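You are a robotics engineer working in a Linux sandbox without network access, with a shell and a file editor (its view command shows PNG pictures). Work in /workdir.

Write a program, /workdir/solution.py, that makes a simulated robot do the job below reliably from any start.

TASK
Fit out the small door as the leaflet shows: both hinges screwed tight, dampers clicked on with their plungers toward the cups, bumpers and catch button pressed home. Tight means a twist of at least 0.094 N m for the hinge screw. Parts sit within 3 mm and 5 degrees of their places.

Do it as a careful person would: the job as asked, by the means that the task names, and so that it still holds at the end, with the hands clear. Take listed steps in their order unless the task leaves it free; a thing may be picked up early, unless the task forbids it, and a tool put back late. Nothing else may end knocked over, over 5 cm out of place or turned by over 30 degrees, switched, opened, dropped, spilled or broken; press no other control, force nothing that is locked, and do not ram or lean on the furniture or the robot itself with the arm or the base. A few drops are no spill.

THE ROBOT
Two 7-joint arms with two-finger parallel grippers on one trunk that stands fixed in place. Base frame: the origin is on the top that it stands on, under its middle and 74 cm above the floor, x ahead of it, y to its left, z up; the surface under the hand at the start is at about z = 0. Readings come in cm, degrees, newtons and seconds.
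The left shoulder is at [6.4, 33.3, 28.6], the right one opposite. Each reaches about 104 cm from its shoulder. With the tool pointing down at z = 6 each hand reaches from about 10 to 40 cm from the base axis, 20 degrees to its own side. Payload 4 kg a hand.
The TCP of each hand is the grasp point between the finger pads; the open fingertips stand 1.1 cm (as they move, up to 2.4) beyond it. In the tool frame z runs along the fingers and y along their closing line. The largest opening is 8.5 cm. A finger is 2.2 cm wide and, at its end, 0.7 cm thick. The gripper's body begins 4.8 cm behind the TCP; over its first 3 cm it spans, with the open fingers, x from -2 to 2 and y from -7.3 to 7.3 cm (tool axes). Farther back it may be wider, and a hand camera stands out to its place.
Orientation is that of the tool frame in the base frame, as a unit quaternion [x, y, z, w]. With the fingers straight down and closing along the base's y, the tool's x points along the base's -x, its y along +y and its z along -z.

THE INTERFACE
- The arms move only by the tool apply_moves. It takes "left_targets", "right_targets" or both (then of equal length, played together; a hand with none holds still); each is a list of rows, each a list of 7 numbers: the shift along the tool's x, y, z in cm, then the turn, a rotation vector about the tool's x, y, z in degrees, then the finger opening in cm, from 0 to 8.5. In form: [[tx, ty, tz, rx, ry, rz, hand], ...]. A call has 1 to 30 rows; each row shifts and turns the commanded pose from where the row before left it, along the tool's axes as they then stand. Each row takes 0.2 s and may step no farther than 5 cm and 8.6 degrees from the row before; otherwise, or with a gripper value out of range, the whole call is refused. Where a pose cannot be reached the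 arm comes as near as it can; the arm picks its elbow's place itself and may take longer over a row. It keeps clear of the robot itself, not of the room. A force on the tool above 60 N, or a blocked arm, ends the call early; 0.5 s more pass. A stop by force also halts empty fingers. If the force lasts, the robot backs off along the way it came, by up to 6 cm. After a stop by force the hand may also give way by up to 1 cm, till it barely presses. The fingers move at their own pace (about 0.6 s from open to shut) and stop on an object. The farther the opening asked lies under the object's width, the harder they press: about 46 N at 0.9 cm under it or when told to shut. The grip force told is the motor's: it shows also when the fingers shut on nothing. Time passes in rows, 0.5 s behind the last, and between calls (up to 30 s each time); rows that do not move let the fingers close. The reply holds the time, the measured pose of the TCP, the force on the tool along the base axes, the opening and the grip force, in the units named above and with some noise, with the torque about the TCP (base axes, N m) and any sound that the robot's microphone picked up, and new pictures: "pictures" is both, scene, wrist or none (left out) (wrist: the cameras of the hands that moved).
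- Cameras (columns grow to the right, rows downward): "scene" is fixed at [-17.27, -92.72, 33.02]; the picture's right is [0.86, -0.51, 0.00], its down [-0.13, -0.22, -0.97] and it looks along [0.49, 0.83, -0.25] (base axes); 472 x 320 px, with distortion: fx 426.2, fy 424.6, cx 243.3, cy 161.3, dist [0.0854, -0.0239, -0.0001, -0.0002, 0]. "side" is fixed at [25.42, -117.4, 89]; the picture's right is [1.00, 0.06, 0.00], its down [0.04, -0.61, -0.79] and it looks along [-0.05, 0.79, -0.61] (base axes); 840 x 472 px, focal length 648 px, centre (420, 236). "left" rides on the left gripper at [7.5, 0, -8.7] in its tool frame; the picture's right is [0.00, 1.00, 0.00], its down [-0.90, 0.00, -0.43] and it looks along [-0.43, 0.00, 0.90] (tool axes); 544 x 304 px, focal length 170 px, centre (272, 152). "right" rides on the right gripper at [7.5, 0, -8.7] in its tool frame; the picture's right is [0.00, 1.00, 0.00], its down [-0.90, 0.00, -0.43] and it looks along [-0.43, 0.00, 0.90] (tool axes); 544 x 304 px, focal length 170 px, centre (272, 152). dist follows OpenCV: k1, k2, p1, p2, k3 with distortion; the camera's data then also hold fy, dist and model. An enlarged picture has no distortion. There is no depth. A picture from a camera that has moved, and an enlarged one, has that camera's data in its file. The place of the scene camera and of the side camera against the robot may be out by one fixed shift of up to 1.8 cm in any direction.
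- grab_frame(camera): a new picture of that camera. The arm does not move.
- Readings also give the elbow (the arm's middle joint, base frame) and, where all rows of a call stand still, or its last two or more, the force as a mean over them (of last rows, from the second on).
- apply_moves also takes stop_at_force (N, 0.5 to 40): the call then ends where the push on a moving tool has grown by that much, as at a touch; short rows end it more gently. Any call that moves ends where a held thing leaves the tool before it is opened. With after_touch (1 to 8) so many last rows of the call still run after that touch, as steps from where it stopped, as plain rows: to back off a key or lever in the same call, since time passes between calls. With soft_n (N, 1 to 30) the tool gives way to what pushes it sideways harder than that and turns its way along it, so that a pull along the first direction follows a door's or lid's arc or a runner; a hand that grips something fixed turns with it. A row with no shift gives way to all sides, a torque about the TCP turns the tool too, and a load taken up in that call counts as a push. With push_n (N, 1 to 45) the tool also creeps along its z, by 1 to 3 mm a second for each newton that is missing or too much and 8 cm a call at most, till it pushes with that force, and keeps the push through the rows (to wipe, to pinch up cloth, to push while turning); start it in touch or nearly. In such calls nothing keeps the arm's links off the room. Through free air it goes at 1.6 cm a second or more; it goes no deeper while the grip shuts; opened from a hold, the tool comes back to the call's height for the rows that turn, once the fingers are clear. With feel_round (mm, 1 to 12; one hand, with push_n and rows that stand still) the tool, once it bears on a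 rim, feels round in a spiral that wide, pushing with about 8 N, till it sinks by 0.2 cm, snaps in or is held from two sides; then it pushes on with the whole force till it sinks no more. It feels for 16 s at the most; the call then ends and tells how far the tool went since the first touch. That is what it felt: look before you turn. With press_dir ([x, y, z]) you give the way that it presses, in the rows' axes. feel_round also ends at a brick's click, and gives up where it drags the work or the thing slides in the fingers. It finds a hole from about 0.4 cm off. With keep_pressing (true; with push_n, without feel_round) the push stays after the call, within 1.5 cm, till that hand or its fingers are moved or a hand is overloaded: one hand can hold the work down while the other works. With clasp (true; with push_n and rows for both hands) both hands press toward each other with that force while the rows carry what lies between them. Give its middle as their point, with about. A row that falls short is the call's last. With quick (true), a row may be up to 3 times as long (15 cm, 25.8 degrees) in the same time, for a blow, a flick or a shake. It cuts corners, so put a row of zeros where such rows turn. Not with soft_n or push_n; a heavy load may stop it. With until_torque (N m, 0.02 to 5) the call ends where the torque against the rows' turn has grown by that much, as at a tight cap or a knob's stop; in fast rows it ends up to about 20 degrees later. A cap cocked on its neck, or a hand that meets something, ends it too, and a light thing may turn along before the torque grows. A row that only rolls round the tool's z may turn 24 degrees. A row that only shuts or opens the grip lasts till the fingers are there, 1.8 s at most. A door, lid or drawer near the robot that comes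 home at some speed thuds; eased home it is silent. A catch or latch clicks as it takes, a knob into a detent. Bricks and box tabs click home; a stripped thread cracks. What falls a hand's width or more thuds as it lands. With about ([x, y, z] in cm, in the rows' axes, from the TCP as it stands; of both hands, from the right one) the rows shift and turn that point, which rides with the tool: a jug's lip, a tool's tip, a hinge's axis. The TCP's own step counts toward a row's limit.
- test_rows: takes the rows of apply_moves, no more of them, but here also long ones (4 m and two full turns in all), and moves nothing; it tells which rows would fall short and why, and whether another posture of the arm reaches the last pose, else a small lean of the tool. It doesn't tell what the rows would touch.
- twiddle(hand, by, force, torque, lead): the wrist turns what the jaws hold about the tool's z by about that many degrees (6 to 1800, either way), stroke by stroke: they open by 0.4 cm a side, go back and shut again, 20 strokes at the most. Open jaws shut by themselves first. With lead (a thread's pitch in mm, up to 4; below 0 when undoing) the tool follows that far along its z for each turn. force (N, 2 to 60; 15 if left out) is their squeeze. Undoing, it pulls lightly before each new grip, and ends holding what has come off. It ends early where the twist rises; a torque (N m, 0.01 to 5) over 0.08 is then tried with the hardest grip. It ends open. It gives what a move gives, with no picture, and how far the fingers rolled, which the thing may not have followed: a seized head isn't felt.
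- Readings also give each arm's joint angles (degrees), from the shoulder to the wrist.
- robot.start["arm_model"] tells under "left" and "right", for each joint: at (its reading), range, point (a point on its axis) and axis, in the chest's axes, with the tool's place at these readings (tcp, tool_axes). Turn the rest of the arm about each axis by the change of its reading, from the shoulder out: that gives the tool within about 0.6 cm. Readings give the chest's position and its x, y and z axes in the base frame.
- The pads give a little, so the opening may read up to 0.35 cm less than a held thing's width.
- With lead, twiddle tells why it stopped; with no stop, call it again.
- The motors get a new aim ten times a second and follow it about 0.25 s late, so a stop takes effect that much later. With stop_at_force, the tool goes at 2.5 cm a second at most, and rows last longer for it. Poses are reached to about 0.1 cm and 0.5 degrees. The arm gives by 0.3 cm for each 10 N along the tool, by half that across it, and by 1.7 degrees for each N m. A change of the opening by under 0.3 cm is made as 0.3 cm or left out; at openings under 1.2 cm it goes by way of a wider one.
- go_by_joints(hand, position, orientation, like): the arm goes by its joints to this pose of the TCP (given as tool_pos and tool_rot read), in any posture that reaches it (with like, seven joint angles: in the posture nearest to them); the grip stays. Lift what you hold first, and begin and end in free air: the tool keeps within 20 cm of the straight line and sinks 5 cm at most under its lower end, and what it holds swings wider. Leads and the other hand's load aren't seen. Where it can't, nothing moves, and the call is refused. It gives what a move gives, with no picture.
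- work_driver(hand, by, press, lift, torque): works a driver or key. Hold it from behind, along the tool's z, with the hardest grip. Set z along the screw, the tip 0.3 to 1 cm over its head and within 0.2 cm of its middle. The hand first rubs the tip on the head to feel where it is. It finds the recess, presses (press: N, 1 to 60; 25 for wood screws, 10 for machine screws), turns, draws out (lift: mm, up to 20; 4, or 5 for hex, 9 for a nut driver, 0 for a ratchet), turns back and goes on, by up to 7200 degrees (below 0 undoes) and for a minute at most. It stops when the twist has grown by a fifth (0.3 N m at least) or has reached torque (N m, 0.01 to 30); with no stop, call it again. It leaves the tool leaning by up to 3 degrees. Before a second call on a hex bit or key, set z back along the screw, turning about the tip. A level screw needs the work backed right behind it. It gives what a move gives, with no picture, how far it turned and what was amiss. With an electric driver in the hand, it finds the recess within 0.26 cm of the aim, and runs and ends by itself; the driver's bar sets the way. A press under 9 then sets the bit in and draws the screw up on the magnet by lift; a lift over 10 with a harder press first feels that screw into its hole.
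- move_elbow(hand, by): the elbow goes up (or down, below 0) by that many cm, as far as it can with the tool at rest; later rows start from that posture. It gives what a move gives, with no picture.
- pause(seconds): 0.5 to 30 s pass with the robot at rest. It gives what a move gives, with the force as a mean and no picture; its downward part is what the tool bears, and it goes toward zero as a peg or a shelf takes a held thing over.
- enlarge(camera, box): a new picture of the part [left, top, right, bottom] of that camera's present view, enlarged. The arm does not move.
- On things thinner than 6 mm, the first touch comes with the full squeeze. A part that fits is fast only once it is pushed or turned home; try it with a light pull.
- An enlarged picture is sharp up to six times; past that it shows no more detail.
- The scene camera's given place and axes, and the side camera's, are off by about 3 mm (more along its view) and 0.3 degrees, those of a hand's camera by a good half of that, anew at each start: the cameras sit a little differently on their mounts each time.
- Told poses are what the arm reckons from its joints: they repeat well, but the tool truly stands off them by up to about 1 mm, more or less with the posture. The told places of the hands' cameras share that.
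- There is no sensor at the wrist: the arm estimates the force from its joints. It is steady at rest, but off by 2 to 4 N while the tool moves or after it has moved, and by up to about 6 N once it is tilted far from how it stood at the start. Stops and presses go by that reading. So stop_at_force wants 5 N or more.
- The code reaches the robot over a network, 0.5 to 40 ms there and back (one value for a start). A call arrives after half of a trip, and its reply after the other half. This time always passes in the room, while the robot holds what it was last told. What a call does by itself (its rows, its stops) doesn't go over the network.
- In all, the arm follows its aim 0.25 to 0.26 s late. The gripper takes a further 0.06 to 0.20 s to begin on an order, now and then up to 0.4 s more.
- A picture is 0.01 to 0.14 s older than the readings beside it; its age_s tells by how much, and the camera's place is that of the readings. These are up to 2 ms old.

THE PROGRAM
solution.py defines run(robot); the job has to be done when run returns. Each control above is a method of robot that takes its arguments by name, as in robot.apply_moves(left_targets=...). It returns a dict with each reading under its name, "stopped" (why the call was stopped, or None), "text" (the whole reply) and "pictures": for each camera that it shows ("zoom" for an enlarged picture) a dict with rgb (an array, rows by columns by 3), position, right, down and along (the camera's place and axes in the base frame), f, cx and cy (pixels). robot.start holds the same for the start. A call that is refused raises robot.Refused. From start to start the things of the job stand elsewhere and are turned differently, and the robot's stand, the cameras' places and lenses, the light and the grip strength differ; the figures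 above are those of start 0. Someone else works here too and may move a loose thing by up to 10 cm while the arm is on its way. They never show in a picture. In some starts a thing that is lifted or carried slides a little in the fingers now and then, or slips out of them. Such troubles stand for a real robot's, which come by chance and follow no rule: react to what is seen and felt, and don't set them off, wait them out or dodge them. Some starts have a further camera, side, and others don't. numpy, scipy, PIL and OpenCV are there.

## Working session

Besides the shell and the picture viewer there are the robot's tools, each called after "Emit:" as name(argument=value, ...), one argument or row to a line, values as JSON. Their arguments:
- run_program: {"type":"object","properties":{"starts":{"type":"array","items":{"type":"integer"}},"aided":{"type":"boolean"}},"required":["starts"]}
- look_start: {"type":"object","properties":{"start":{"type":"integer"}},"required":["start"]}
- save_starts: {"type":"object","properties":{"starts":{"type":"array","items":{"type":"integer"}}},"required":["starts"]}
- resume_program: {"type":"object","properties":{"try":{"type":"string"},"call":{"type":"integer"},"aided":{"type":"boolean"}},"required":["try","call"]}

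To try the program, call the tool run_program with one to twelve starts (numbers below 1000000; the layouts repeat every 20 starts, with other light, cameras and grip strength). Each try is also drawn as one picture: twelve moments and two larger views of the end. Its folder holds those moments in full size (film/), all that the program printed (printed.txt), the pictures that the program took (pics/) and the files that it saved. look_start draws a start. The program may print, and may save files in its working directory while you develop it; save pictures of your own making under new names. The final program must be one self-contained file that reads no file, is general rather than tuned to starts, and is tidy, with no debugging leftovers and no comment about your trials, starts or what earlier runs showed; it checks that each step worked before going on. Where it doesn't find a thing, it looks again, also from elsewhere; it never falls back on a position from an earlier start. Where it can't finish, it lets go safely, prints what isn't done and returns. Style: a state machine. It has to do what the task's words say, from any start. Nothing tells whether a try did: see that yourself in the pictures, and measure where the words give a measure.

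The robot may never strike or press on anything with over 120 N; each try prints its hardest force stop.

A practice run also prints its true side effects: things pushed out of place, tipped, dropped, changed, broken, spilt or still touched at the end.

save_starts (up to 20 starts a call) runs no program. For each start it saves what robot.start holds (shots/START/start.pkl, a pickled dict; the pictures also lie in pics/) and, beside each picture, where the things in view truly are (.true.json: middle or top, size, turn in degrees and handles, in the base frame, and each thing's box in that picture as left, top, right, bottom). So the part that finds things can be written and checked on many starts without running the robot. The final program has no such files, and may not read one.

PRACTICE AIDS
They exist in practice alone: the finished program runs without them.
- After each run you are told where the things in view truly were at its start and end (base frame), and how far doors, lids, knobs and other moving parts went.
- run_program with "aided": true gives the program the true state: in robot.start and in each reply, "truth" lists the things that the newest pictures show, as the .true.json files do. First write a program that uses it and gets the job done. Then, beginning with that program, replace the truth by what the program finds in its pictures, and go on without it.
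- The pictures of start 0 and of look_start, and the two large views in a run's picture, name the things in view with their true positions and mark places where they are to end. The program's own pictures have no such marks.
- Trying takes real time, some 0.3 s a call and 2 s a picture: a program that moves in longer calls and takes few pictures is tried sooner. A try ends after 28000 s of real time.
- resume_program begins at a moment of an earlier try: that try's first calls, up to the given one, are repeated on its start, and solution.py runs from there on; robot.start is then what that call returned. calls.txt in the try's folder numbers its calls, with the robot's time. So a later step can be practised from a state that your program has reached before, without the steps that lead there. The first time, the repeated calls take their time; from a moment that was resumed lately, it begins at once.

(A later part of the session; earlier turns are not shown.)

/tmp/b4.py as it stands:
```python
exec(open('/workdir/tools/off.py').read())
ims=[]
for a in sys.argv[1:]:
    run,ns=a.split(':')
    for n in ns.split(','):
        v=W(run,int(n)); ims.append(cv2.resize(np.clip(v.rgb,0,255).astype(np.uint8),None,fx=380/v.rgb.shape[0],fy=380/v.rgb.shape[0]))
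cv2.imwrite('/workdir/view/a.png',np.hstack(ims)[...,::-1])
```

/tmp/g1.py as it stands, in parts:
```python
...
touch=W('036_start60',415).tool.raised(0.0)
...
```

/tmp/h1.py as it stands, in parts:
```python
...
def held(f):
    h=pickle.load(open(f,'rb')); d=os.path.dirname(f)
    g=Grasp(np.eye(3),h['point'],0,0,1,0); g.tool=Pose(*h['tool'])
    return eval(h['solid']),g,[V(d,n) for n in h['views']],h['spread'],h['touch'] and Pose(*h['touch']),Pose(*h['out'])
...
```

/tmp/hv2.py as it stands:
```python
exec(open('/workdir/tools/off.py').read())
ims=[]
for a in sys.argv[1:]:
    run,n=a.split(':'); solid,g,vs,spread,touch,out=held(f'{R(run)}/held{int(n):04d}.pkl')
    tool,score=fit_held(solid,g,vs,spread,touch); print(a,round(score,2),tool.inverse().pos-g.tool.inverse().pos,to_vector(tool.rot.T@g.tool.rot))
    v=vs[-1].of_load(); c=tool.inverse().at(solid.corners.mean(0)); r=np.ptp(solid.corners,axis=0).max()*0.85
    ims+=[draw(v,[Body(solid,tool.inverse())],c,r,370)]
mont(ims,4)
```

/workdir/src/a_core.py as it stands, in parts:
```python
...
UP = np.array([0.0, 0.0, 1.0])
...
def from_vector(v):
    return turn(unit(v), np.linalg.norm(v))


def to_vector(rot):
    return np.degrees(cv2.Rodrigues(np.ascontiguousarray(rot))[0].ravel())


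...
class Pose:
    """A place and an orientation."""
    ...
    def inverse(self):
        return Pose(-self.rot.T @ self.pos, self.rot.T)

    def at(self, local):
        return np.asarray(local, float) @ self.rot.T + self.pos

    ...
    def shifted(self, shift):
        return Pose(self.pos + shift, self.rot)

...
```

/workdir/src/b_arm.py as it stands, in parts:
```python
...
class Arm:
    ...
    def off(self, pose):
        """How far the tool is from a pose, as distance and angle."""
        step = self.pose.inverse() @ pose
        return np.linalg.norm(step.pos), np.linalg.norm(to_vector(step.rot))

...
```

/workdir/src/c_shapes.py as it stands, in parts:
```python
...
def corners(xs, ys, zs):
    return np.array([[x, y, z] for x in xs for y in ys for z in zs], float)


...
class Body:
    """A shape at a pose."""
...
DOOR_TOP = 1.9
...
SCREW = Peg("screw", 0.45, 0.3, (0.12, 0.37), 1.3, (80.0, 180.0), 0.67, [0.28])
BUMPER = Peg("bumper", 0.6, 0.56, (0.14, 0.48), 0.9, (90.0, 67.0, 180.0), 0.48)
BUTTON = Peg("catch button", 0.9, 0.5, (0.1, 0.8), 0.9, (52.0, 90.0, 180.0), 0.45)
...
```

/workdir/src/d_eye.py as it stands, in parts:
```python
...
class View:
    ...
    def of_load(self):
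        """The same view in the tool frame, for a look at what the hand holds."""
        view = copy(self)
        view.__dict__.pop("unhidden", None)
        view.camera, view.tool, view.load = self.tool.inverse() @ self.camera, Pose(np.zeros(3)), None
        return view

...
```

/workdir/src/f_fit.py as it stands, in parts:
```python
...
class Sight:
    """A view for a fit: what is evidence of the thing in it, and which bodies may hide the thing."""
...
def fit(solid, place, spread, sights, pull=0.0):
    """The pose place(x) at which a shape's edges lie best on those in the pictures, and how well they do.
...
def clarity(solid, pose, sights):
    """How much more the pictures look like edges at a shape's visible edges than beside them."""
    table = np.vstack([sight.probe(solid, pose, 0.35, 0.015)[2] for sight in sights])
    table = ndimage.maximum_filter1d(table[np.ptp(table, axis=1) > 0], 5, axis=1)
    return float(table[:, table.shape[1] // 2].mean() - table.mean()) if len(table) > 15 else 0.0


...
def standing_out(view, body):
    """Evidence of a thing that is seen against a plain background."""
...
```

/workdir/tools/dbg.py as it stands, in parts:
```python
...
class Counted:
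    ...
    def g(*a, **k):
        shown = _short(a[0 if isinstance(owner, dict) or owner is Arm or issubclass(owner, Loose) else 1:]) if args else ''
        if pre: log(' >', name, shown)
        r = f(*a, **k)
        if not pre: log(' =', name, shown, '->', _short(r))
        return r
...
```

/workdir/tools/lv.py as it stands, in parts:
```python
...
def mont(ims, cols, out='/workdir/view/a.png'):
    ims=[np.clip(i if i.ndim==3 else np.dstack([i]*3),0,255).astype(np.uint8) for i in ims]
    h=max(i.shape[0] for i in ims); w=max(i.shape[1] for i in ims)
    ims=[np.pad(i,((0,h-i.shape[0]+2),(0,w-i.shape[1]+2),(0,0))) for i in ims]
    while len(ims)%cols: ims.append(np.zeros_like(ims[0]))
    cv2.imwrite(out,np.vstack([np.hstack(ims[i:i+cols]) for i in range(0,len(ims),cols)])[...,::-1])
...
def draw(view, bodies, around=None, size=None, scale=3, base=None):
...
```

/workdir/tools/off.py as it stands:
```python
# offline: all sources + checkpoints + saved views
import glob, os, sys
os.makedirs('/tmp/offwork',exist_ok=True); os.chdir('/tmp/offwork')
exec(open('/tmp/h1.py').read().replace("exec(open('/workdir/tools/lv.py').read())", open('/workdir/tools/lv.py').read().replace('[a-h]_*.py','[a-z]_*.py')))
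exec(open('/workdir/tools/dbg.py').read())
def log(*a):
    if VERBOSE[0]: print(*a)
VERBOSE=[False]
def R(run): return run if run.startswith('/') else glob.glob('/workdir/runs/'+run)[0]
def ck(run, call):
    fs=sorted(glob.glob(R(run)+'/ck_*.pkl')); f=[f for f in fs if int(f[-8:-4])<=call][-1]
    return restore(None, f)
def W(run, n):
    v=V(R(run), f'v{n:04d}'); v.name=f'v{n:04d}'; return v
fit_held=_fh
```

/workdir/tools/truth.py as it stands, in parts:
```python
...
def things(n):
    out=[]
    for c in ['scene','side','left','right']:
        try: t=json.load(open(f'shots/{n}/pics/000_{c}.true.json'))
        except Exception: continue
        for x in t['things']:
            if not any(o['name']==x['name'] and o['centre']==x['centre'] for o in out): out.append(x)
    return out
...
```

View /workdir/view/a.png

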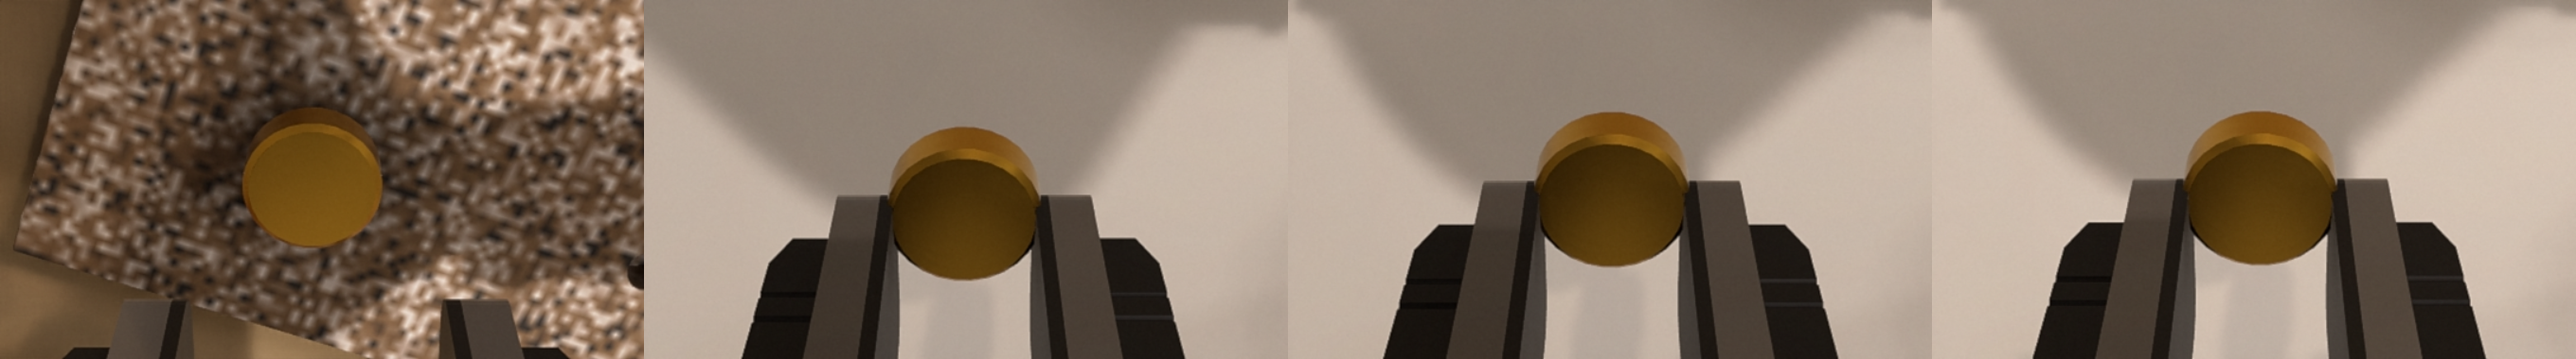

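```bash
cd /workdir; python3 /tmp/hv2.py 037_start80:1491 037_start80:1512 037_start80:1692 037_start80:1919; cat /tmp/h1.py; cat tools/lv.py
```

```text
037_start80:1491 0.65 [ 0.05 -0.02  0.03] [  0.59 -23.94   0.  ]
037_start80:1512 0.63 [ 0.04 -0.   -0.07] [-0.44 -0.33  0.01]
037_start80:1692 0.64 [-0.    0.   -0.02] [ 0.19 -0.2   0.  ]
037_start80:1919 0.76 [-0.01  0.   -0.01] [2.55 0.85 0.02]
exec(open('/workdir/tools/lv.py').read())
import os
def V(d,n):
    v=load(f'{d}/{n}.pkl'); v.rgb=np.float32(v.rgb); return v
def held(f):
    h=pickle.load(open(f,'rb')); d=os.path.dirname(f)
    g=Grasp(np.eye(3),h['point'],0,0,1,0); g.tool=Pose(*h['tool'])
    return eval(h['solid']),g,[V(d,n) for n in h['views']],h['spread'],h['touch'] and Pose(*h['touch']),Pose(*h['out'])
def fitw(im,w=540):
    return cv2.resize(im,None,fx=w/im.shape[1],fy=w/im.shape[1],interpolation=cv2.INTER_AREA)
import pickle, numpy as np, cv2, glob, sys
exec(''.join(open(f).read() for f in sorted(glob.glob('/workdir/src/[a-h]_*.py'))))
np.set_printoptions(precision=2, suppress=True, linewidth=160)
def load(f):
    d = pickle.load(open(f,'rb')); v = View.__new__(View); v.white=np.zeros(2,np.float32); v.load=None; v.__dict__.update(d)
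    if isinstance(v.load,tuple): v.load=Body(eval(v.load[0]),Pose(*v.load[1:]))
    for k in ('told','camera','tool'): setattr(v,k,Pose(*d[k]))
    if not hasattr(v,'rgb'): v.rgb = cv2.imread(f[:-4]+'.png')[...,::-1].copy()
    return v
def tri(*obs):
    A=np.zeros((3,3)); b=np.zeros(3)
    for v,p in obs:
        r=unit(v.rays(np.array(p,float))); M=np.eye(3)-np.outer(r,r); A+=M; b+=M@v.camera.pos
    return np.linalg.solve(A,b)
def data(n):
    d = glob.glob(f'/workdir/runs/01[5-7]_start{n+20}')[0]; o = pickle.load(open(d+'/out.pkl','rb'))
    T = o['truth']
    sys.path.insert(0,'/workdir/tools'); import os; os.chdir('/workdir'); from truth import things
    for t in things(n):
        if not any(x['name']==t['name'] and np.linalg.norm(np.array(x['centre'])-t['centre'])<0.5 for x in T): T.append(t)
    whites={}
    def white(arm):
        if arm not in whites:
            v=load(f'{d}/c{arm[0].upper()}0.pkl'); v.rgb=v.rgb.astype(np.float32); dd=Pose(o[arm][2],rot_z(o[arm][3]))
            whites[arm]=np.median(v.tones[v.cover([dd.at(corners((-13,13),(-5,8),(0,)))])&v.unhidden],0)[1:]
        return whites[arm]
    def view(name):
        v = load(f'{d}/{name}.pkl'); arm = 'right' if name[0]=='R' or name[:2]=='cR' else 'left'
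        if arm in o: v.camera = v.told @ Pose(*o[arm][:2])
        v.rgb = v.rgb.astype(np.float32); v.white=white(arm)
        return v
    return o, (lambda name: [t for t in T if t['name'].startswith(name) and 'size' in t]), view
def mont(ims, cols, out='/workdir/view/a.png'):
    ims=[np.clip(i if i.ndim==3 else np.dstack([i]*3),0,255).astype(np.uint8) for i in ims]
    h=max(i.shape[0] for i in ims); w=max(i.shape[1] for i in ims)
    ims=[np.pad(i,((0,h-i.shape[0]+2),(0,w-i.shape[1]+2),(0,0))) for i in ims]
    while len(ims)%cols: ims.append(np.zeros_like(ims[0]))
    cv2.imwrite(out,np.vstack([np.hstack(ims[i:i+cols]) for i in range(0,len(ims),cols)])[...,::-1])
def label(im, s):
    im=np.ascontiguousarray(np.clip(im if im.ndim==3 else np.dstack([im]*3),0,255).astype(np.uint8)); cv2.putText(im,str(s),(2,12),0,0.42,(255,255,0),1,cv2.LINE_AA); return im
def draw(view, bodies, around=None, size=None, scale=3, base=None):
    im = np.clip(view.rgb if base is None else np.dstack([base*100+128]*3),0,255)
    if around is None: lo=np.zeros(2,int); hi=np.array(im.shape[1::-1])
    else:
        c=view.pixels(np.array(around,float)); r=size*view.scale(np.array(around,float)); lo=np.round(c-r).astype(int); hi=np.round(c+r).astype(int)
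        scale = scale/(hi[0]-lo[0]) if scale>20 else scale
    M=np.array([[scale,0,-lo[0]*scale],[0,scale,-lo[1]*scale]],float)
    out=cv2.warpAffine(im,M,tuple(np.round((hi-lo)*scale).astype(int)),flags=cv2.INTER_CUBIC).clip(0,255).astype(np.uint8)
    for b,col in zip(bodies,[(0,255,0),(255,0,0),(0,200,255),(255,0,255)]*9):
        p=b.solid.edges(b.pose.local(view.camera.pos))[0]
        for q in (view.pixels(b.pose.at(p))-lo)*scale: cv2.circle(out,tuple(np.round(np.clip(q,-9999,9999)*8).astype(int)),5,col,-1,cv2.LINE_AA,3)
    return out
def hinge_truth(t):
    rot = rot_z(t['yaw']-90) @ rot_y(t['tilt'])
    return Pose(np.array(t['centre']) - rot @ [3.45,0,0.12], rot)
def P(t,z,dy=0): return Pose([*t['centre'][:2],z],rot_z(t['yaw']+dy))
def scene(n):
    o,T,view=data(n); door=Body(DOOR,P(T('small door')[0],1.9))
    v=view('R4'); e=find_driver(v,DRIVER,DRIVER_TOP,green,(38,-30),25); h=find_driver(v,HAND_DRIVER,HAND_DRIVER_TOP,orange,(38,-30),25)
    if h is None: h=Pose(np.r_[T('cross')[0]['centre'][:2],19.6])
    b=find_block([v,view('R1')],e,h); sb=Body(SCREW_BOARD,find_board(view('R1'),SCREW_BOARD,(25,-28),30,[door]))
    col=Solid(rounds=[(0,0,0,4.9,30,4.9)],step=5)
    known=[Body(BLOCK,b),Body(DRIVER,e),Body(HAND_DRIVER,h),Body(col,Pose([6.4,-33.3,0]))]
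    return o,T,view,[door,sb],known
```

View /workdir/view/a.png

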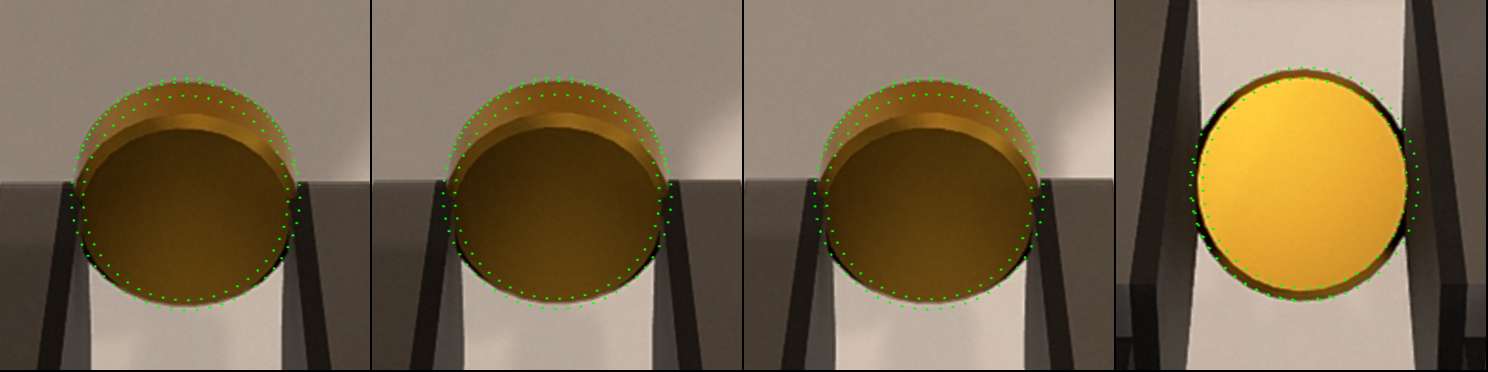

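```bash
cd /workdir; cat > /tmp/c1.py <<'E'
exec(open('/workdir/tools/off.py').read())
ims=[]
for a in sys.argv[1:]:
    run,n=a.split(':'); solid,g,vs,spread,touch,out=held(f'{R(run)}/held{int(n):04d}.pkl')
    hold=g.tool.inverse(); pivot=hold.at(g.point)
    def place(x):
        rot = from_vector(x[3:])
        pose = Pose(pivot + x[:3] + rot @ (hold.pos - pivot), rot @ hold.rot)
        return pose.shifted((DOOR_TOP - (touch @ pose).at(solid.corners)[:, 2].min()) * UP @ touch.rot)
    views=[v.of_load() for v in vs]; sights=[Sight(v, standing_out(v, Body(solid,hold))) for v in views]
    for by in (0,-9,9,-22,22):
        pose,sc=fit(solid, lambda x: place(x+(0,0,0,0,by,0)), spread, sights, 0.01)
        print(a,by,round(sc,3),round(clarity(solid,pose,sights),3),pose.pos-hold.pos,to_vector(pose.rot@hold.rot.T))
        c=pose.at(solid.corners.mean(0)); ims.append(draw(views[-1],[Body(solid,pose)],c,1.4,300))
    ims.append(draw(views[-1],[Body(solid,hold)],c,1.4,300,base=sights[0].layers[...,2]))
mont(ims,6)
E
python3 /tmp/c1.py 037_start80:1491
```

```text
037_start80:1491 0 0.627 0.747 [ 0.03 -0.01 -0.  ] [0.81 0.99 0.  ]
037_start80:1491 -9 0.63 0.749 [ 0.03 -0.01 -0.  ] [1.25 0.63 0.03]
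037_start80:1491 9 0.631 0.741 [ 0.04 -0.01 -0.  ] [ 0.48  1.49 -0.01]
037_start80:1491 -22 0.656 0.653 [ 0.05 -0.02  0.03] [  0.59 -23.94   0.  ]
037_start80:1491 22 0.515 0.565 [ 0.04 -0.02 -0.01] [-0.34  5.38  0.01]
```

View /workdir/view/a.png

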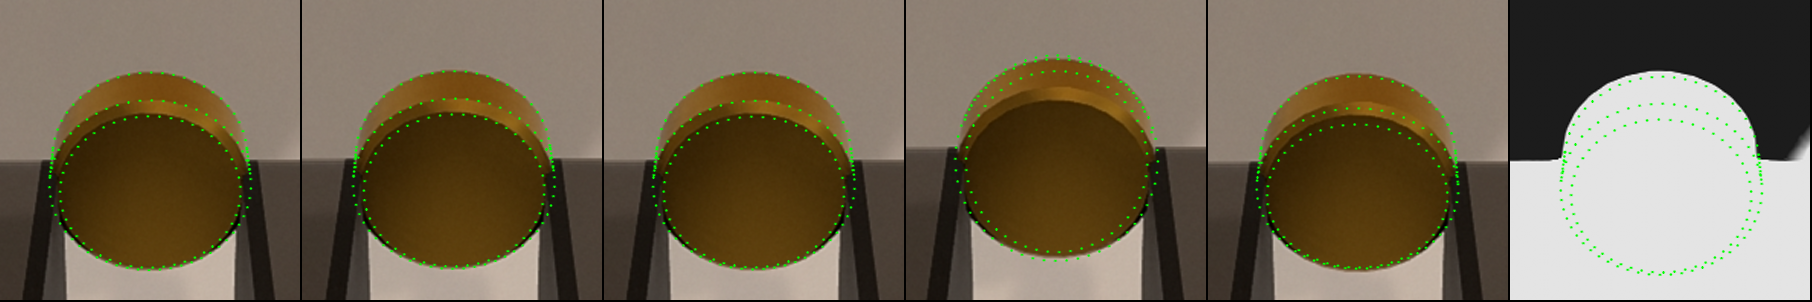

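```bash
cd /workdir; cat > /tmp/c2.py <<'E'
exec(open('/workdir/tools/off.py').read())
import itertools
out=[]
for f in sorted(glob.glob('/workdir/runs/037_*/held*.pkl')):
    solid,g,vs,spread,touch,_=held(f)
    if not touch: continue
    hold=g.tool.inverse(); pivot=hold.at(g.point)
    def place(x):
        rot = from_vector(x[3:])
        pose = Pose(pivot + x[:3] + rot @ (hold.pos - pivot), rot @ hold.rot)
        return pose.shifted((DOOR_TOP - (touch @ pose).at(solid.corners)[:, 2].min()) * UP @ touch.rot)
    views=[v.of_load() for v in vs]; sights=[Sight(v, standing_out(v, Body(solid,hold))) for v in views]
    r=[]
    for by in (0,-9,9,-22,22):
        pose,sc=fit(solid, lambda x: place(x+(0,0,0,0,by,0)), spread, sights, 0.01)
        r.append((sc,clarity(solid,pose,sights),to_vector(pose.rot@hold.rot.T)[1]))
    r=np.array(r); a=r[np.argmax(r[:,0])]; b=r[np.argmax(r[:,0]+r[:,1]-0.003*np.abs(r[:,2]))]
    far=r[np.abs(r[:,2]-b[2])>6]; c=far[np.argmax(far[:,0]+far[:,1])] if len(far) else None
    print(f[-20:-4], {id(SCREW.solid):'S',id(BUMPER.solid):'Bm',id(BUTTON.solid):'Bt'}[id(solid)], a, b if abs(a[2]-b[2])>1.5 else '', 'rival', c)
E
python3 /tmp/c2.py
```

```text
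start80/held0316 S [0.92 0.7  2.77]  rival [ 0.81  0.55 19.9 ]
start80/held0442 S [ 0.85  0.6  -0.36]  rival [  0.59   0.37 -11.44]
start80/held0599 S [0.64 0.4  0.16]  rival [ 0.47  0.3  21.16]
start80/held0726 S [0.87 0.63 0.11]  rival [  0.62   0.39 -11.36]
start80/held1185 Bm [0.61 0.59 0.11]  rival [ 0.48  0.38 16.96]
start80/held1399 Bm [0.59 0.62 2.18]  rival [ 0.48  0.38 15.  ]
start80/held1491 Bt [  0.66   0.65 -23.94] [0.63 0.75 0.63] rival [  0.66   0.65 -23.94]
start80/held1512 Bt [ 0.67  0.63 -0.33] [ 0.64  0.75 25.33] rival [ 0.67  0.63 -0.33]
start80/held1692 Bt [ 0.66  0.64 -0.2 ] [ 0.64  0.75 26.17] rival [ 0.66  0.64 -0.2 ]
start80/held1919 Bt [0.71 0.76 0.85]  rival [  0.6    0.65 -26.1 ]
start91/held0338 S [0.67 0.48 0.43]  rival [ 0.44  0.22 14.17]
start94/held0386 S [0.8  0.57 0.37]  rival [  0.44   0.24 -28.92]
start94/held0510 S [0.51 0.32 1.36]  rival [  0.39   0.23 -27.1 ]
start94/held0776 S [0.59 0.34 1.16]  rival [ 0.38  0.18 18.86]
start94/held0895 S [0.54 0.31 1.51]  rival [  0.36   0.23 -24.14]
start94/held1067 S [0.57 0.36 0.95]  rival [ 0.38  0.25 10.31]
start94/held1406 Bm [0.58 0.54 0.63]  rival [ 0.49  0.34 14.81]
start94/held1520 Bm [ 0.56  0.58 -0.52]  rival [ 0.46  0.37 16.96]
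start94/held1686 Bt [0.75 0.72 1.13]  rival [ 0.71  0.68 -5.7 ]
```

```bash
cd /workdir; W=140 tools/lg 037_start80 1164 1275 | sed 's/ | .*//' ; W=140 tools/lg 037_start80 1376 1440 | sed 's/ | .*//'; W=140 tools/lg 037_start94 1380 1730 | sed 's/ | .*//' | grep -v "push\|STATE FIND"; tail -30 runs/037_start80/printed.txt | cut -c1-200
```

```text
[1164 1442s] STATE FIT bumper 1
[1180 1454s] feel left [ 23.62 -20.21 5.26] -> 0.01
[1185 1458s] = held (v1185) shift [-0.02 0. 0.01] turn [ 0.08 0.11 -0.01] score 0.59
[1194 1467s] feel left [ 21.74 -20.21 4.67] -> 0.61
[1202 1472s] feel left [ 21.84 -20.21 4.67] -> 0.55
[1210 1478s] feel left [ 21.64 -20.21 4.67] -> 0.54
[1218 1484s] feel left [ 21.79 -20.12 4.67] -> 0.53
[1226 1490s] feel left [ 21.69 -20.29 4.67] -> 0.61
[1234 1496s] feel left [ 21.69 -20.12 4.67] -> 0.51
[1242 1502s] feel left [ 21.79 -20.29 4.67] -> 0.61
[1251 1508s] feel left [ 21.89 -20.12 4.67] -> 0.60
[1260 1515s] feel left [ 21.6 -20.29 4.67] -> 0.60
[1269 1521s] feel left [ 21.74 -20.04 4.67] -> None
[1273 1525s] = fit_standing (. [ 21.72 -20.22 2.33]y90.3t0.0 v1273) -> ([ 21.76 -20.2 2.33]y90.3t0.0 0.48)
[1273 1525s] STATE PRESS bumper 1
[1274 1526s] grip left 0.0 [ 1. -2.3 -1.5]
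[1376 1649s] STATE FIT bumper 2
[1394 1663s] feel left [23.68 4.78 5.26] -> -0.05
[1399 1667s] = held (v1399) shift [-0.06 0.01 -0.06] turn [ 0.46 2.18 -0. ] score 0.62
[1408 1674s] feel left [21.92 4.8 4.6 ] -> 0.61
[1416 1680s] feel left [22.02 4.8 4.6 ] -> 0.57
[1423 1685s] feel left [21.82 4.8 4.6 ] -> 0.62
[1432 1692s] feel left [21.97 4.88 4.6 ] -> None
[1436 1695s] = fit_standing (. [21.78 4.77 2.33]y90.3t0.0 v1436) -> ([21.82 4.79 2.33]y90.3t0.0 0.42)
[1436 1695s] STATE PRESS bumper 2
[1437 1696s] grip left 0.0 [ 0.4 -1.5 -1.4]
[1380 1674s] STATE FIT bumper 1
[1401 1688s] feel right [18.4 4.42 5.26] -> 0.01
[1406 1693s] = held (v1406) shift [0.02 0. 0.01] turn [-0.72 0.63 0.01] score 0.54
[1416 1702s] feel right [18.34 6.3 4.67] -> None
[1420 1706s] = fit_standing (. [18.36 6.32 2.33]y1.4t0.0 v1420) -> ([18.26 6.24 2.33]y1.4t0.0 0.40)
[1420 1706s] STATE PRESS bumper 1
[1421 1707s] grip right 0.0 [-1.5 -1. 1.7]
[1433 1715s] feel right [18.36 6.32 4.97] -> 0.11
[1434 1717s] heard: snap
[1435 1719s] = press (right (15.00 25.00 35.00 45.00)) -> True
[1436 1721s] STATE PICK bumper 2
[1436 1721s] > pick (left bumper180@[ 31.91 -28.54 0.42]y-180.0t0.0 Mw1.1c2.7) lean [ -0. -10. 0.] yaw 0 spare [0.02]
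[1445 1743s] = refit (bumper180@[ 31.91 -28.54 0.42]y-180.0t0.0 v1445 .) -> -1.00
[1445 1743s] TROUBLE the bumper is not where it was
[1445 1743s] STATE SEEK bumper 2
[1457 1762s] = identify_small ((v1453 v1457) [ 31.91 -28.54 0. ] .) -> bumper180@[ 32.03 -28.54 0.42]y-180.0t0.0
[1457 1762s] STATE PICK bumper 2
[1457 1762s] > pick (left bumper180@[ 32.03 -28.54 0.42]y-180.0t0.0 Pw0.5c1.7) lean [ 0. -10. 0.] yaw 0 spare [-0.01]
[1466 1793s] = refit (bumper180@[ 32.03 -28.54 0.42]y-180.0t0.0 v1466 .) -> 0.78
[1472 1798s] feel left [ 32.56 -28.45 3.55] -> None
[1474 1800s] grip left 0.48 [-1.9 0.1 2.6]
[1475 1801s] lifted gap 0.48
[1475 1801s] STATE PASS_OVER bumper 2
[1488 1837s] = fit_offered (bumper180@[ 32.09 -28.45 0.42]y180.0t0.0 [40. -8.01 36.04]y-179.8t90.0 (v1485 v1488) .) -> ([39.88 -7.96 35.98]y
[1495 1842s] feel right [ 39.87 -10.14 35.98] -> None
[1496 1844s] grip right 1.19 [-0.2 -1.7 0.1]
[1499 1857s] STATE FIT bumper 2
[1515 1870s] feel right [43.3 4.98 5.26] -> 0.04
[1520 1873s] = held (v1520) shift [-0. 0. 0.04] turn [ 1.01 -0.52 -0.01] score 0.58
[1529 1882s] feel right [43.3 6.9 4.7] -> 0.53
[1538 1888s] feel right [43.4 6.9 4.7] -> 0.53
[1546 1894s] feel right [43.2 6.9 4.7] -> 0.54
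[1555 1900s] feel right [43.35 6.98 4.7 ] -> None
[1559 1903s] = fit_standing (. [43.25 6.88 2.33]y1.4t0.0 v1559) -> ([43.28 6.89 2.33]y1.4t0.0 0.45)
[1559 1903s] STATE PRESS bumper 2
[1560 1905s] grip right 0.0 [ 0.5 0.1 -1.6]
[1572 1913s] feel right [43.25 6.88 4.97] -> 0.08
[1574 1917s] heard: snap
[1575 1919s] = press (right (15.00 25.00 35.00 45.00)) -> True
[1576 1921s] STATE PICK catch button 1
[1576 1921s] > pick (right catch button52@[ 32.27 -40.43 0.86]y-73.5t52.0 Mw1.7c3.9) lean [ 8. -0. 0.] yaw 0 spare [0.]
[1584 1935s] = refit (catch button52@[ 32.27 -40.43 0.86]y-73.5t52.0 v1584 .) -> 1.21
[1590 1941s] feel right [ 32.77 -40.81 2.7 ] -> None
[1592 1943s] grip right 0.82 [1.1 2.1 9.9]
[1593 1944s] TROUBLE the catch button did not come between the fingers
[1593 1944s] STATE SEEK catch button 1
[1602 1960s] = identify_small ((v1598 v1602) [ 32.45 -40.9 0. ] .) -> catch button52@[ 32.59 -40.79 0.86]y-87.4t52.0
[1602 1960s] STATE PICK catch button 1
[1602 1960s] > pick (right catch button52@[ 32.59 -40.79 0.86]y-87.4t52.0 Mw1.7c2.9) lean [ 1. -5. 0.] yaw 15 spare [0.11]
[1609 1977s] = refit (catch button52@[ 32.59 -40.79 0.86]y-87.4t52.0 v1609 .) -> 1.24
[1618 1984s] feel right [ 33.29 -40.63 2.54] -> -0.07
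[1620 1986s] grip right 1.77 [-0.2 -0.4 -3. ]
[1621 1988s] lifted gap 1.77
[1621 1988s] STATE SET_DOWN catch button 1
[1632 2008s] feel right [31.54 1.37 4.41] -> -0.03
[1634 2011s] STATE SEEK catch button 1
[1645 2027s] = identify_small ((v1641 v1645) [30.92 0.76 1.9 ] .) -> catch button52@[31.01 1.53 2.76]y-86.8t52.0
[1645 2027s] STATE PICK catch button 1
[1645 2027s] > pick (left catch button52@[31.01 1.53 2.76]y-86.8t52.0 Fw1.8c1.0) lean [-10. -1. 0.] yaw -87 spare [2.]
[1651 2034s] = refit (catch button52@[31.01 1.53 2.76]y-86.8t52.0 v1651 .) -> 0.60
[1657 2040s] feel left [30.92 2.69 4.61] -> None
[1659 2042s] grip left 1.8 [-0.8 0.6 0.7]
[1660 2043s] lifted gap 1.8
[1660 2043s] STATE FIT catch button 1
[1681 2057s] feel left [30.81 4.12 5.11] -> 0.07
[1686 2062s] = held (v1686) shift [-0.08 -0.01 0.03] turn [-2.2 1.13 -0.02] score 0.72
[1697 2071s] feel left [30.87 6.08 4.59] -> None
[1701 2074s] = fit_standing (. [30.87 6.76 2.3 ]y1.4t0.0 v1701) -> ([30.83 6.75 2.3 ]y1.4t0.0 0.38)
[1701 2074s] STATE PRESS catch button 1
[1702 2075s] grip left 0.0 [-1.8 2.1 1.3]
[1714 2085s] feel left [30.87 6.76 4.87] -> 0.15
[1716 2089s] heard: snap
[1717 2091s] = press (left (15.00 25.00 35.00 45.00)) -> True
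[1718 2093s] STATE FINISH None
pick: the screw did not come between the fingers
fit: the damper does not click on
fit: the damper does not click on
set down: there is no room to put the bumper down
pick: the bumper did not come between the fingers
fit: the catch button does not go in
fit: the catch button does not go in
The door is fitted out.
```

```bash
cd /workdir; W=190 tools/lg 037_start80 900 1081 | grep -v "STATE FIND\|STATE SEEK"; W=190 tools/lg 037_start94 1230 1340 | grep -A14 "FIT damper" | grep -v "STATE PICK\|pick"
```

```text
[900 1108s] STATE PICK damper 1
[900 1108s] > pick (left damper@[27.28 13.58 4.67]y0.6t0.3 Fw2.2c0.0) lean [-0. -0. 0.] yaw 1 spare [2.]
[906 1122s] = refit (damper@[27.28 13.58 4.67]y0.6t0.3 v0906 .) -> 0.68
[912 1128s] feel left [27.08 13.6 6.15] -> None | (5,4,-1;1) (1,5,3;1) (7,2,6;1)
[914 1130s] grip left 2.2 [1.1 0.7 1.1]
[915 1131s] lifted gap 2.2
[915 1131s] STATE FIT damper 1
[926 1142s] = fit_seated_hinge (v0926 [ 39.18 -15.83 2.15]y1.0t0.0 ) -> ([ 39.32 -15.85 2.15]y1.0t0.0 0.41)
[926 1142s] = held (v0919 v0926) shift [-0.18 0.04 0.19] turn [-0.26 0. -0.33] score 0.55
[937 1150s] feel left [ 44.32 -15.73 6.7 ] -> None | (-3,2,3;-0) (-2,-1,-8;-1) (-2,2,-4;-1) (-4,3,-5;-1) (-2,-1,-6;-0)
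[938 1152s] push 15.0 [ 44.31 -15.74 6.61] [-3.7 3.8 14.6]
[939 1154s] heard: snap
[939 1154s] push 25.0 [ 44.27 -15.71 6.51] [-6.9 7.6 24.6]
[940 1156s] push 5.0 [ 44.27 -15.71 6.51] [-2.1 0.8 4.7]
[940 1156s] = press (left (15.00 25.00 35.00 45.00)) -> True
[942 1159s] STATE PICK damper 2
[942 1159s] > pick (right damper@[27.26 21.97 4.6 ]y0.3t0.7 Fw2.2c0.0) lean [-1. -0. 0.] yaw 0 spare [2.]
[951 1178s] = refit (damper@[27.26 21.97 4.6 ]y0.3t0.7 v0951 .) -> 0.78
[958 1186s] feel right [27.32 22.07 6.05] -> None | (2,-2,2;-1) (-2,1,2;-1) (-3,1,1;-1) (-1,1,1;0)
[960 1187s] grip right 2.2 [-0.4 0.2 -0.3]
[961 1189s] lifted gap 2.2
[961 1189s] STATE FIT damper 2
[973 1202s] = fit_seated_hinge (v0973 [39.26 1.23 2.15]y-0.0t0.0 ) -> ([39.12 1.25 2.15]y-0.1t0.0 0.37)
[973 1202s] = held (v0966 v0973) shift [-0.07 -0.02 0.13] turn [-0.12 -1.01 0.22] score 0.55
[984 1210s] feel right [44.07 1.21 6.6 ] -> None | (0,3,6;-2) (2,-1,-8;-1) (2,-1,5;1) (2,-3,18;3) (2,-3,31;4)
[985 1212s] push 15.0 [44.1 1.19 6.89] [-2.3 -1.5 14. ]
[986 1214s] push 25.0 [44.11 1.21 6.84] [-4.2 -4. 25. ]
[987 1216s] push 35.0 [44.25 1.26 6.14] [-7.2 -5.1 35.4]
[988 1218s] push 45.0 [44.28 1.26 6.13] [-9.4 -7.3 44. ]
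[989 1220s] push 5.0 [44.22 1.24 6.14] [0.7 1.5 4.2]
[989 1220s] = press (right (15.00 25.00 35.00 45.00)) -> False
[989 1220s] TROUBLE the damper does not click on
[989 1220s] STATE FIT damper 2
[999 1224s] = fit_seated_hinge (v0999 [39.12 1.25 2.15]y-0.1t0.0 ) -> ([39.09 1.3 2.15]y-0.0t0.0 0.44)
[999 1224s] = held (v0993 v0999) shift [-0.34 -0.06 0.12] turn [ 0.25 -2.48 0.1 ] score 0.36
[1009 1232s] feel right [44.27 1.22 6.74] -> None | (2,1,-5;-0) (1,-4,-2;-0) (-1,-3,2;0) (-0,-5,-7;-2) (-0,-5,3;-2)
[1010 1234s] push 15.0 [44.3 1.21 6.18] [-3. -1.9 15.8]
[1011 1237s] push 25.0 [44.35 1.22 6.17] [-5.8 -5.7 25.5]
[1012 1239s] push 35.0 [44.4 1.2 6.04] [-9.8 -8. 36. ]
[1013 1241s] push 45.0 [45.09 1.25 5.14] [-0.6 -5.2 40.7]
[1014 1243s] push 5.0 [44.44 1.25 5.83] [-0.5 -0.4 4.8]
[1014 1243s] = press (right (15.00 25.00 35.00 45.00)) -> False
[1014 1243s] TROUBLE the damper does not click on
[1014 1243s] STATE SET_DOWN damper 2
[1026 1252s] feel right [32.24 -0.33 5.61] -> None | (4,-2,-2;0) (-4,-1,-14;-1) (5,1,-9;-2) (2,2,-8;-1) (3,3,-5;-2)
[1039 1271s] = identify_large ((v1035 v1039) [31.95 -0.23 1.9 ] .) -> damper@[32.33 -0.42 3.84]y-177.1t0.2
[1039 1271s] STATE PICK damper 2
[1039 1271s] > pick (right damper@[32.33 -0.42 3.84]y-177.1t0.2 Fw2.2c0.0) lean [-0. -0. 0.] yaw -177 spare [2.]
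[1047 1287s] = refit (damper@[32.33 -0.42 3.84]y-177.1t0.2 v1047 .) -> 0.91
[1054 1295s] feel right [32.27 -0.33 5.29] -> None | (-4,-0,-4;-0) (-6,1,-1;-0) (7,-4,-2;-0) (7,-3,1;-1)
[1056 1296s] grip right 2.2 [-1. 1.3 -0.6]
[1057 1298s] lifted gap 2.2
[1057 1298s] STATE FIT damper 2
[1067 1302s] = fit_seated_hinge (v1067 [39.09 1.3 2.15]y-0.0t0.0 ) -> ([39.16 0.78 2.15]y-0.7t0.0 0.35)
[1067 1302s] = held (v1061 v1067) shift [-0.08 -0.02 0.11] turn [-0.23 -0.64 0.22] score 0.55
[1077 1310s] feel right [44.19 0.7 6.58] -> None | (1,4,11;-1) (1,2,3;1) (3,-10,7;-1) (2,-2,16;3) (2,-2,31;5)
[1078 1312s] heard: snap
[1078 1312s] push 15.0 [44.16 0.69 6.39] [-4.7 -2.4 15.8]
[1079 1314s] push 5.0 [44.16 0.69 6.39] [-2.4 0. 6.1]
[1079 1314s] = press (right (15.00 25.00 35.00 45.00)) -> True
[1081 1318s] STATE PICK bumper 1
[1081 1318s] > pick (right bumper90@[ 28.45 -47.21 0.6 ]y172.6t90.0 Mw1.6c3.0) lean [ 0. -0. 0.] yaw -105 spare [0.67]
[1232 1494s] STATE FIT damper 1
[1242 1501s] = fit_seated_hinge (v1242 [ 22.69 -11.06 2.15]y-89.9t0.0 ) -> ([ 22.78 -10.87 2.15]y-89.6t0.0 0.38)
[1242 1501s] = held (v1236 v1242) shift [-0.12 -0.02 0.22] turn [-0.39 -1.49 0.12] score 0.53
[1252 1509s] feel left [ 22.79 -15.53 6.64] -> None | (6,-3,-0;0) (-4,-2,2;2) (-3,5,3;1) (-1,-0,11;2) (1,-4,7;4)
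[1253 1511s] push 15.0 [ 22.81 -15.63 6.6 ] [-4.7 2.7 14.8]
[1254 1513s] push 25.0 [ 22.82 -15.66 6.58] [-5.8 6.6 24.5]
[1255 1516s] heard: snap
[1255 1516s] push 35.0 [ 22.78 -15.65 6.42] [-8.1 9.8 36.2]
[1256 1518s] push 5.0 [ 22.78 -15.64 6.43] [-3.5 0. 3.8]
[1256 1518s] = press (left (15.00 25.00 35.00 45.00)) -> True
[1266 1530s] = refit (damper@[25.19 25.84 4.67]y4.3t0.5 v1266 .) -> 0.60
[1273 1537s] feel left [25.43 25.88 6.09] -> None | (-1,0,-4;2) (-2,0,-1;1) (2,1,-4;0) (3,-1,-3;1)
[1275 1539s] grip left 2.21 [-1. 0.3 1.5]
--
[1276 1540s] STATE FIT damper 2
[1285 1547s] = fit_seated_hinge (v1285 [ 39.73 -10.52 2.15]y-87.8t0.0 ) -> ([ 39.78 -10.56 2.15]y-88.3t0.0 0.36)
[1285 1547s] = held (v1280 v1285) shift [-0.04 -0.03 0.11] turn [ 0.47 -2.99 -0.14] score 0.34
[1296 1557s] feel left [ 39.92 -15.23 6.53] -> None | (-1,-2,5;0) (1,1,4;2) (1,1,7;2) (1,-1,7;0) (0,-3,3;1)
[1297 1559s] heard: snap
[1297 1559s] push 15.0 [ 39.96 -15.29 6.42] [-5.2 2.4 13.9]
[1298 1561s] push 5.0 [ 39.96 -15.29 6.42] [-2.8 -0.6 5.9]
[1298 1561s] = press (left (15.00 25.00 35.00 45.00)) -> True
[1308 1588s] = refit (bumper90@[ 29.13 -23. 0.6 ]y-167.9t90.0 v1308 .) -> 1.03
[1317 1595s] feel right [ 28.85 -21.94 2.54] -> -0.07 | (-1,1,2;-2) (-0,-0,-2;-2) (2,-0,11;1) (2,-0,23;4) (2,1,-1;-1)
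[1319 1598s] grip right 1.63 [-1.1 0.1 -0.4]
[1320 1599s] lifted gap 1.63
[1320 1599s] STATE SET_DOWN bumper 1
```

```bash
cd /workdir; python3 /tmp/b4.py 037_start80:973,999,1067,1035,1039
```

```text
(no output)
```

View /workdir/view/a.png

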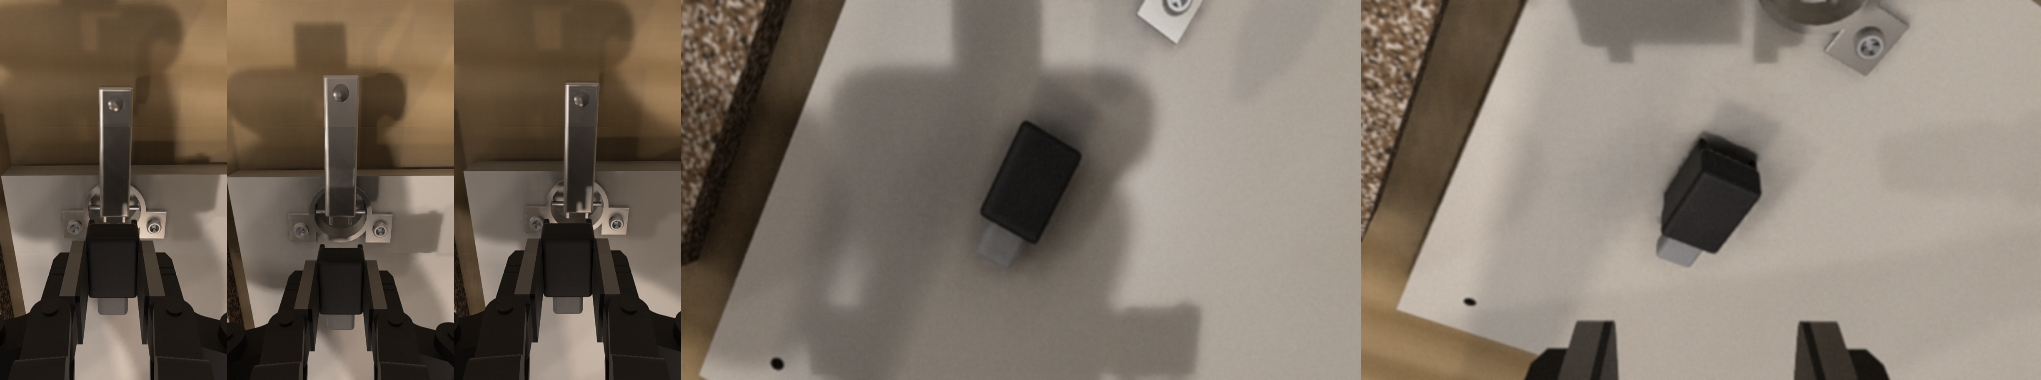

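```bash
cd /workdir; for r in runs/03[0-6]_*; do grep -A12 "STATE FIT damper" $r/log.txt 2>/dev/null | grep "held\|feel\|push\|snap\|press" | grep -v "push 5.0" | awk -v r=$r '{ if ($3=="feel") {sub(/.*->/,"");  printf "feel%s ", $0} else if ($3=="push") {gsub(/[\[\]]/," "); printf "P%s z%s ", $4, $7} else if ($4=="held") {sub(/.*shift/,""); gsub(/  */," "); printf "\n%s %s ", substr(r,6), $0} else if ($3=="heard:") printf "SNAP "}'; done | cut -c1-230
```

```text
031_start13  [-0.2 -0.03 0.04] turn [ 0.76 -2.25 -0.09] score 0.33 feel None | (-3,2,10;2) (-1,6,18;4) (8,4,-2;0) (4,2,6;1) (4,1,17;3) P15.0 z6.51 P25.0 z6.49 SNAP P35.0 z6.36 
031_start13  [-0. -0.01 0.09] turn [ 0.24 2.02 -0.25] score 0.35 
031_start13  [-0.29 -0.01 0.35] turn [-0.01 0.09 0.33] score 0.38 feel -0.25 | (5,-0,3;0) (-5,1,-1;-0) (-2,-2,13;2) (-1,-2,27;5) (-1,-2,-2;0) 
031_start17  [-0.18 -0.01 0.15] turn [-0.06 6.22 0.68] score 0.38 feel None | (-3,7,-1;-0) (-4,1,-2;0) (0,1,-1;-1) (1,2,-7;-0) (1,3,2;2) P15.0 z6.52 P25.0 z6.47 SNAP P35.0 z6.27 
031_start17  [-0.23 0. 0.08] turn [ 0.17 -0.08 0.19] score 0.32 
031_start17  [ 0.1 0.01 -0.06] turn [ 0.05 -2.94 -0.51] score 0.26 
032_start9  [-0.42 0.02 0.43] turn [-0.62 0.28 0.3 ] score 0.44 feel None | (2,2,-1;1) (5,-2,-1;1) (-7,-3,1;1) (4,-4,4;-0) (4,-5,-3;0) P15.0 z6.52 P25.0 z6.51 SNAP P35.0 z6.43 
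034_start61  [-0.22 -0.02 0.18] turn [-0.34 -0.19 0.4 ] score 0.58 feel None | (4,3,-3;1) (3,-0,-7;1) (2,-2,4;4) (3,-2,17;6) (2,-1,31;8) SNAP P15.0 z6.4 feel None | (3,4,8;3) (5,5,1;3) (-3,-1,-0;3) (-3,2,-1;3) 
034_start61  [0.01 0.03 0.2 ] turn [ 0.21 -1.36 -0.38] score 0.48 feel None | (-2,5,2;3) (2,1,0;3) (1,1,3;2) (2,0,8;3) (3,0,5;4) P15.0 z6.64 P25.0 z6.62 SNAP P35.0 z6.52 
034_start74  [-0.1 -0.03 0.21] turn [-0.15 -1.73 -0.21] score 0.54 feel None | (4,1,3;-1) (3,1,7;0) (-3,-1,-3;-0) (-2,-1,2;-0) (-3,-2,2;-1) SNAP P15.0 z6.49 feel None | (4,-4,2;-1) (2,-4,7;-2) (-2,6,1;-2) (-2,2,5;-1) 
034_start74  [-0.05 -0.04 0.08] turn [-0.09 0.21 0.22] score 0.43 feel None | (-0,-1,9;-1) (-1,2,9;-1) (-1,1,0;0) (-0,3,2;-1) (1,1,4;-0) P15.0 z6.57 P25.0 z6.55 SNAP P35.0 z6.41 
```

```bash
cd /workdir; W=200 tools/lg 037_start86 176 330 | grep -v "feel\|STATE FIND" | head -40; cat > /tmp/c3.py <<'E'
exec(open('/workdir/tools/off.py').read())
job=ck('037_start86',272)
for t in job.room.loose:
    if isinstance(t,Large): print(t.name,t.pose.pos,t.pose.rot.round(2).tolist(),t.ground)
print(job.things['hinge board'].pose.pos, job.things['hinge board'].pose.yaw)
ns=sorted(int(f[-8:-4]) for f in glob.glob(R('037_start86')+'/v0*.png')); ns=[n for n in ns if n<=272][-2:]
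t=[t for t in job.room.loose if t.name=='hinge'][-1]
mont([draw(W('037_start86',n),[Body(t.solid,t.pose),job.things['hinge board']],t.middle,7,520) for n in ns],2)
E
python3 /tmp/c3.py
```

```text
[185 277s] = identify_small ((v0177 v0185) [ 17.34 -24.15 0. ] .) -> screw80@[ 17.36 -24.32 0.48]y25.5t80.0
[185 277s] STATE PICK hinge 1
[185 277s] > pick (left hinge@[38.36 33.8 2.35]y-168.8t3.2 Fw1.5c0.0) lean [-0. -3. 0.] yaw -169 spare [2.]
[194 304s] = refit (hinge@[38.36 33.8 2.35]y-168.8t3.2 v0194 .) -> 0.76
[203 314s] grip left 1.6 [ 0.1 -0.1 1.9]
[204 316s] lifted gap 1.6
[204 316s] STATE FIT hinge 1
[213 323s] = held (v0208 v0213) shift [-0.05 0.01 -0.11] turn [ 0.1 0.92 -0.31] score 0.37
[234 339s] = fit_seated_hinge (v0234 [15.85 -7.33 2.15]y-102.2t0.0 ()) -> ([15.87 -7.41 2.15]y-101.7t0.0 0.37)
[234 339s] STATE PICK hinge 2
[234 339s] > pick (left hinge@[39.99 25.56 2.45]y-168.9t3.0 Fw1.5c0.0) lean [ 0. -3. 0.] yaw -169 spare [2.]
[239 345s] = refit (hinge@[39.99 25.56 2.45]y-168.9t3.0 v0239 .) -> 0.74
[248 354s] grip left 1.6 [ 1. -0.6 0.6]
[249 356s] lifted gap 1.6
[249 356s] STATE FIT hinge 2
[251 357s] stopped apply_moves stopped in row 5 (left hand): the held thing left the tool; the commanded pose is now the measured one
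[251 357s] HELD left [36.37 24.87 7.55] -> [ 31.73 -14.39 8.94] at [34.45 9.14 8.11] [23.7 40.17] stopped in row 5 (left hand): the held thing left the tool; the commanded pose is now the measured one
[251 357s] TROUBLE the hinge slipped out of the fingers
[251 357s] STATE SEEK hinge 2
[259 362s] = identify_large ((v0255 v0259) [34.45 9.14 0. ] .) -> None
[272 379s] = identify_large ((v0268 v0272) [34.64 17.93 0. ] .) -> hinge@[36.93 18.26 2.06]y-177.5t20.9
[272 379s] STATE PICK hinge 2
[272 379s] TROUBLE the hinge can't be grasped where it seems to be
[272 379s] STATE SEEK hinge 2
[280 390s] = identify_large ((v0276 v0280) [32.21 17.84 0. ] .) -> hinge@[36.94 18.27 2.05]y-177.4t21.4
[280 390s] STATE PICK hinge 2
[280 390s] TROUBLE the hinge can't be grasped where it seems to be
[280 390s] STATE SEEK hinge 2
[288 400s] = identify_large ((v0284 v0288) [32.23 17.84 0. ] .) -> hinge@[36.94 18.28 2.12]y-177.4t21.5
[288 400s] STATE PICK hinge 2
[288 400s] TROUBLE the hinge can't be grasped where it seems to be
[288 400s] STATE SEEK hinge 2
[296 410s] = identify_large ((v0292 v0296) [32.23 17.84 0. ] .) -> hinge@[36.95 18.27 2.07]y-177.3t21.5
[296 410s] STATE PICK hinge 2
[296 410s] TROUBLE the hinge can't be grasped where it seems to be
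[296 410s] STATE SEEK hinge 2
[304 420s] = identify_large ((v0300 v0304) [32.24 17.83 0. ] .) -> hinge@[36.95 18.28 2.12]y-177.3t21.3
[304 420s] STATE PICK hinge 2
[304 420s] TROUBLE the hinge can't be grasped where it seems to be
[304 420s] STATE SEEK hinge 2
damper [24.44 31.04  4.68] [[0.98, -0.2, -0.01], [0.2, 0.98, 0.01], [0.01, -0.01, 1.0]] 2.2
damper [26.19 22.88  4.63] [[0.98, -0.21, -0.01], [0.21, 0.98, 0.01], [0.01, -0.01, 1.0]] 2.2
[32.43 28.18  2.2 ] 11.168086773725959Traceback (most recent call last):
  File "/tmp/c3.py", line 7, in <module>
    t=[t for t in job.room.loose if t.name=='hinge'][-1]
      ~~~~~~~~~~~~~~~~~~~~~~~~~~~~~~~~~~~~~~~~~~~~~~^^^^
IndexError: list index out of range
```

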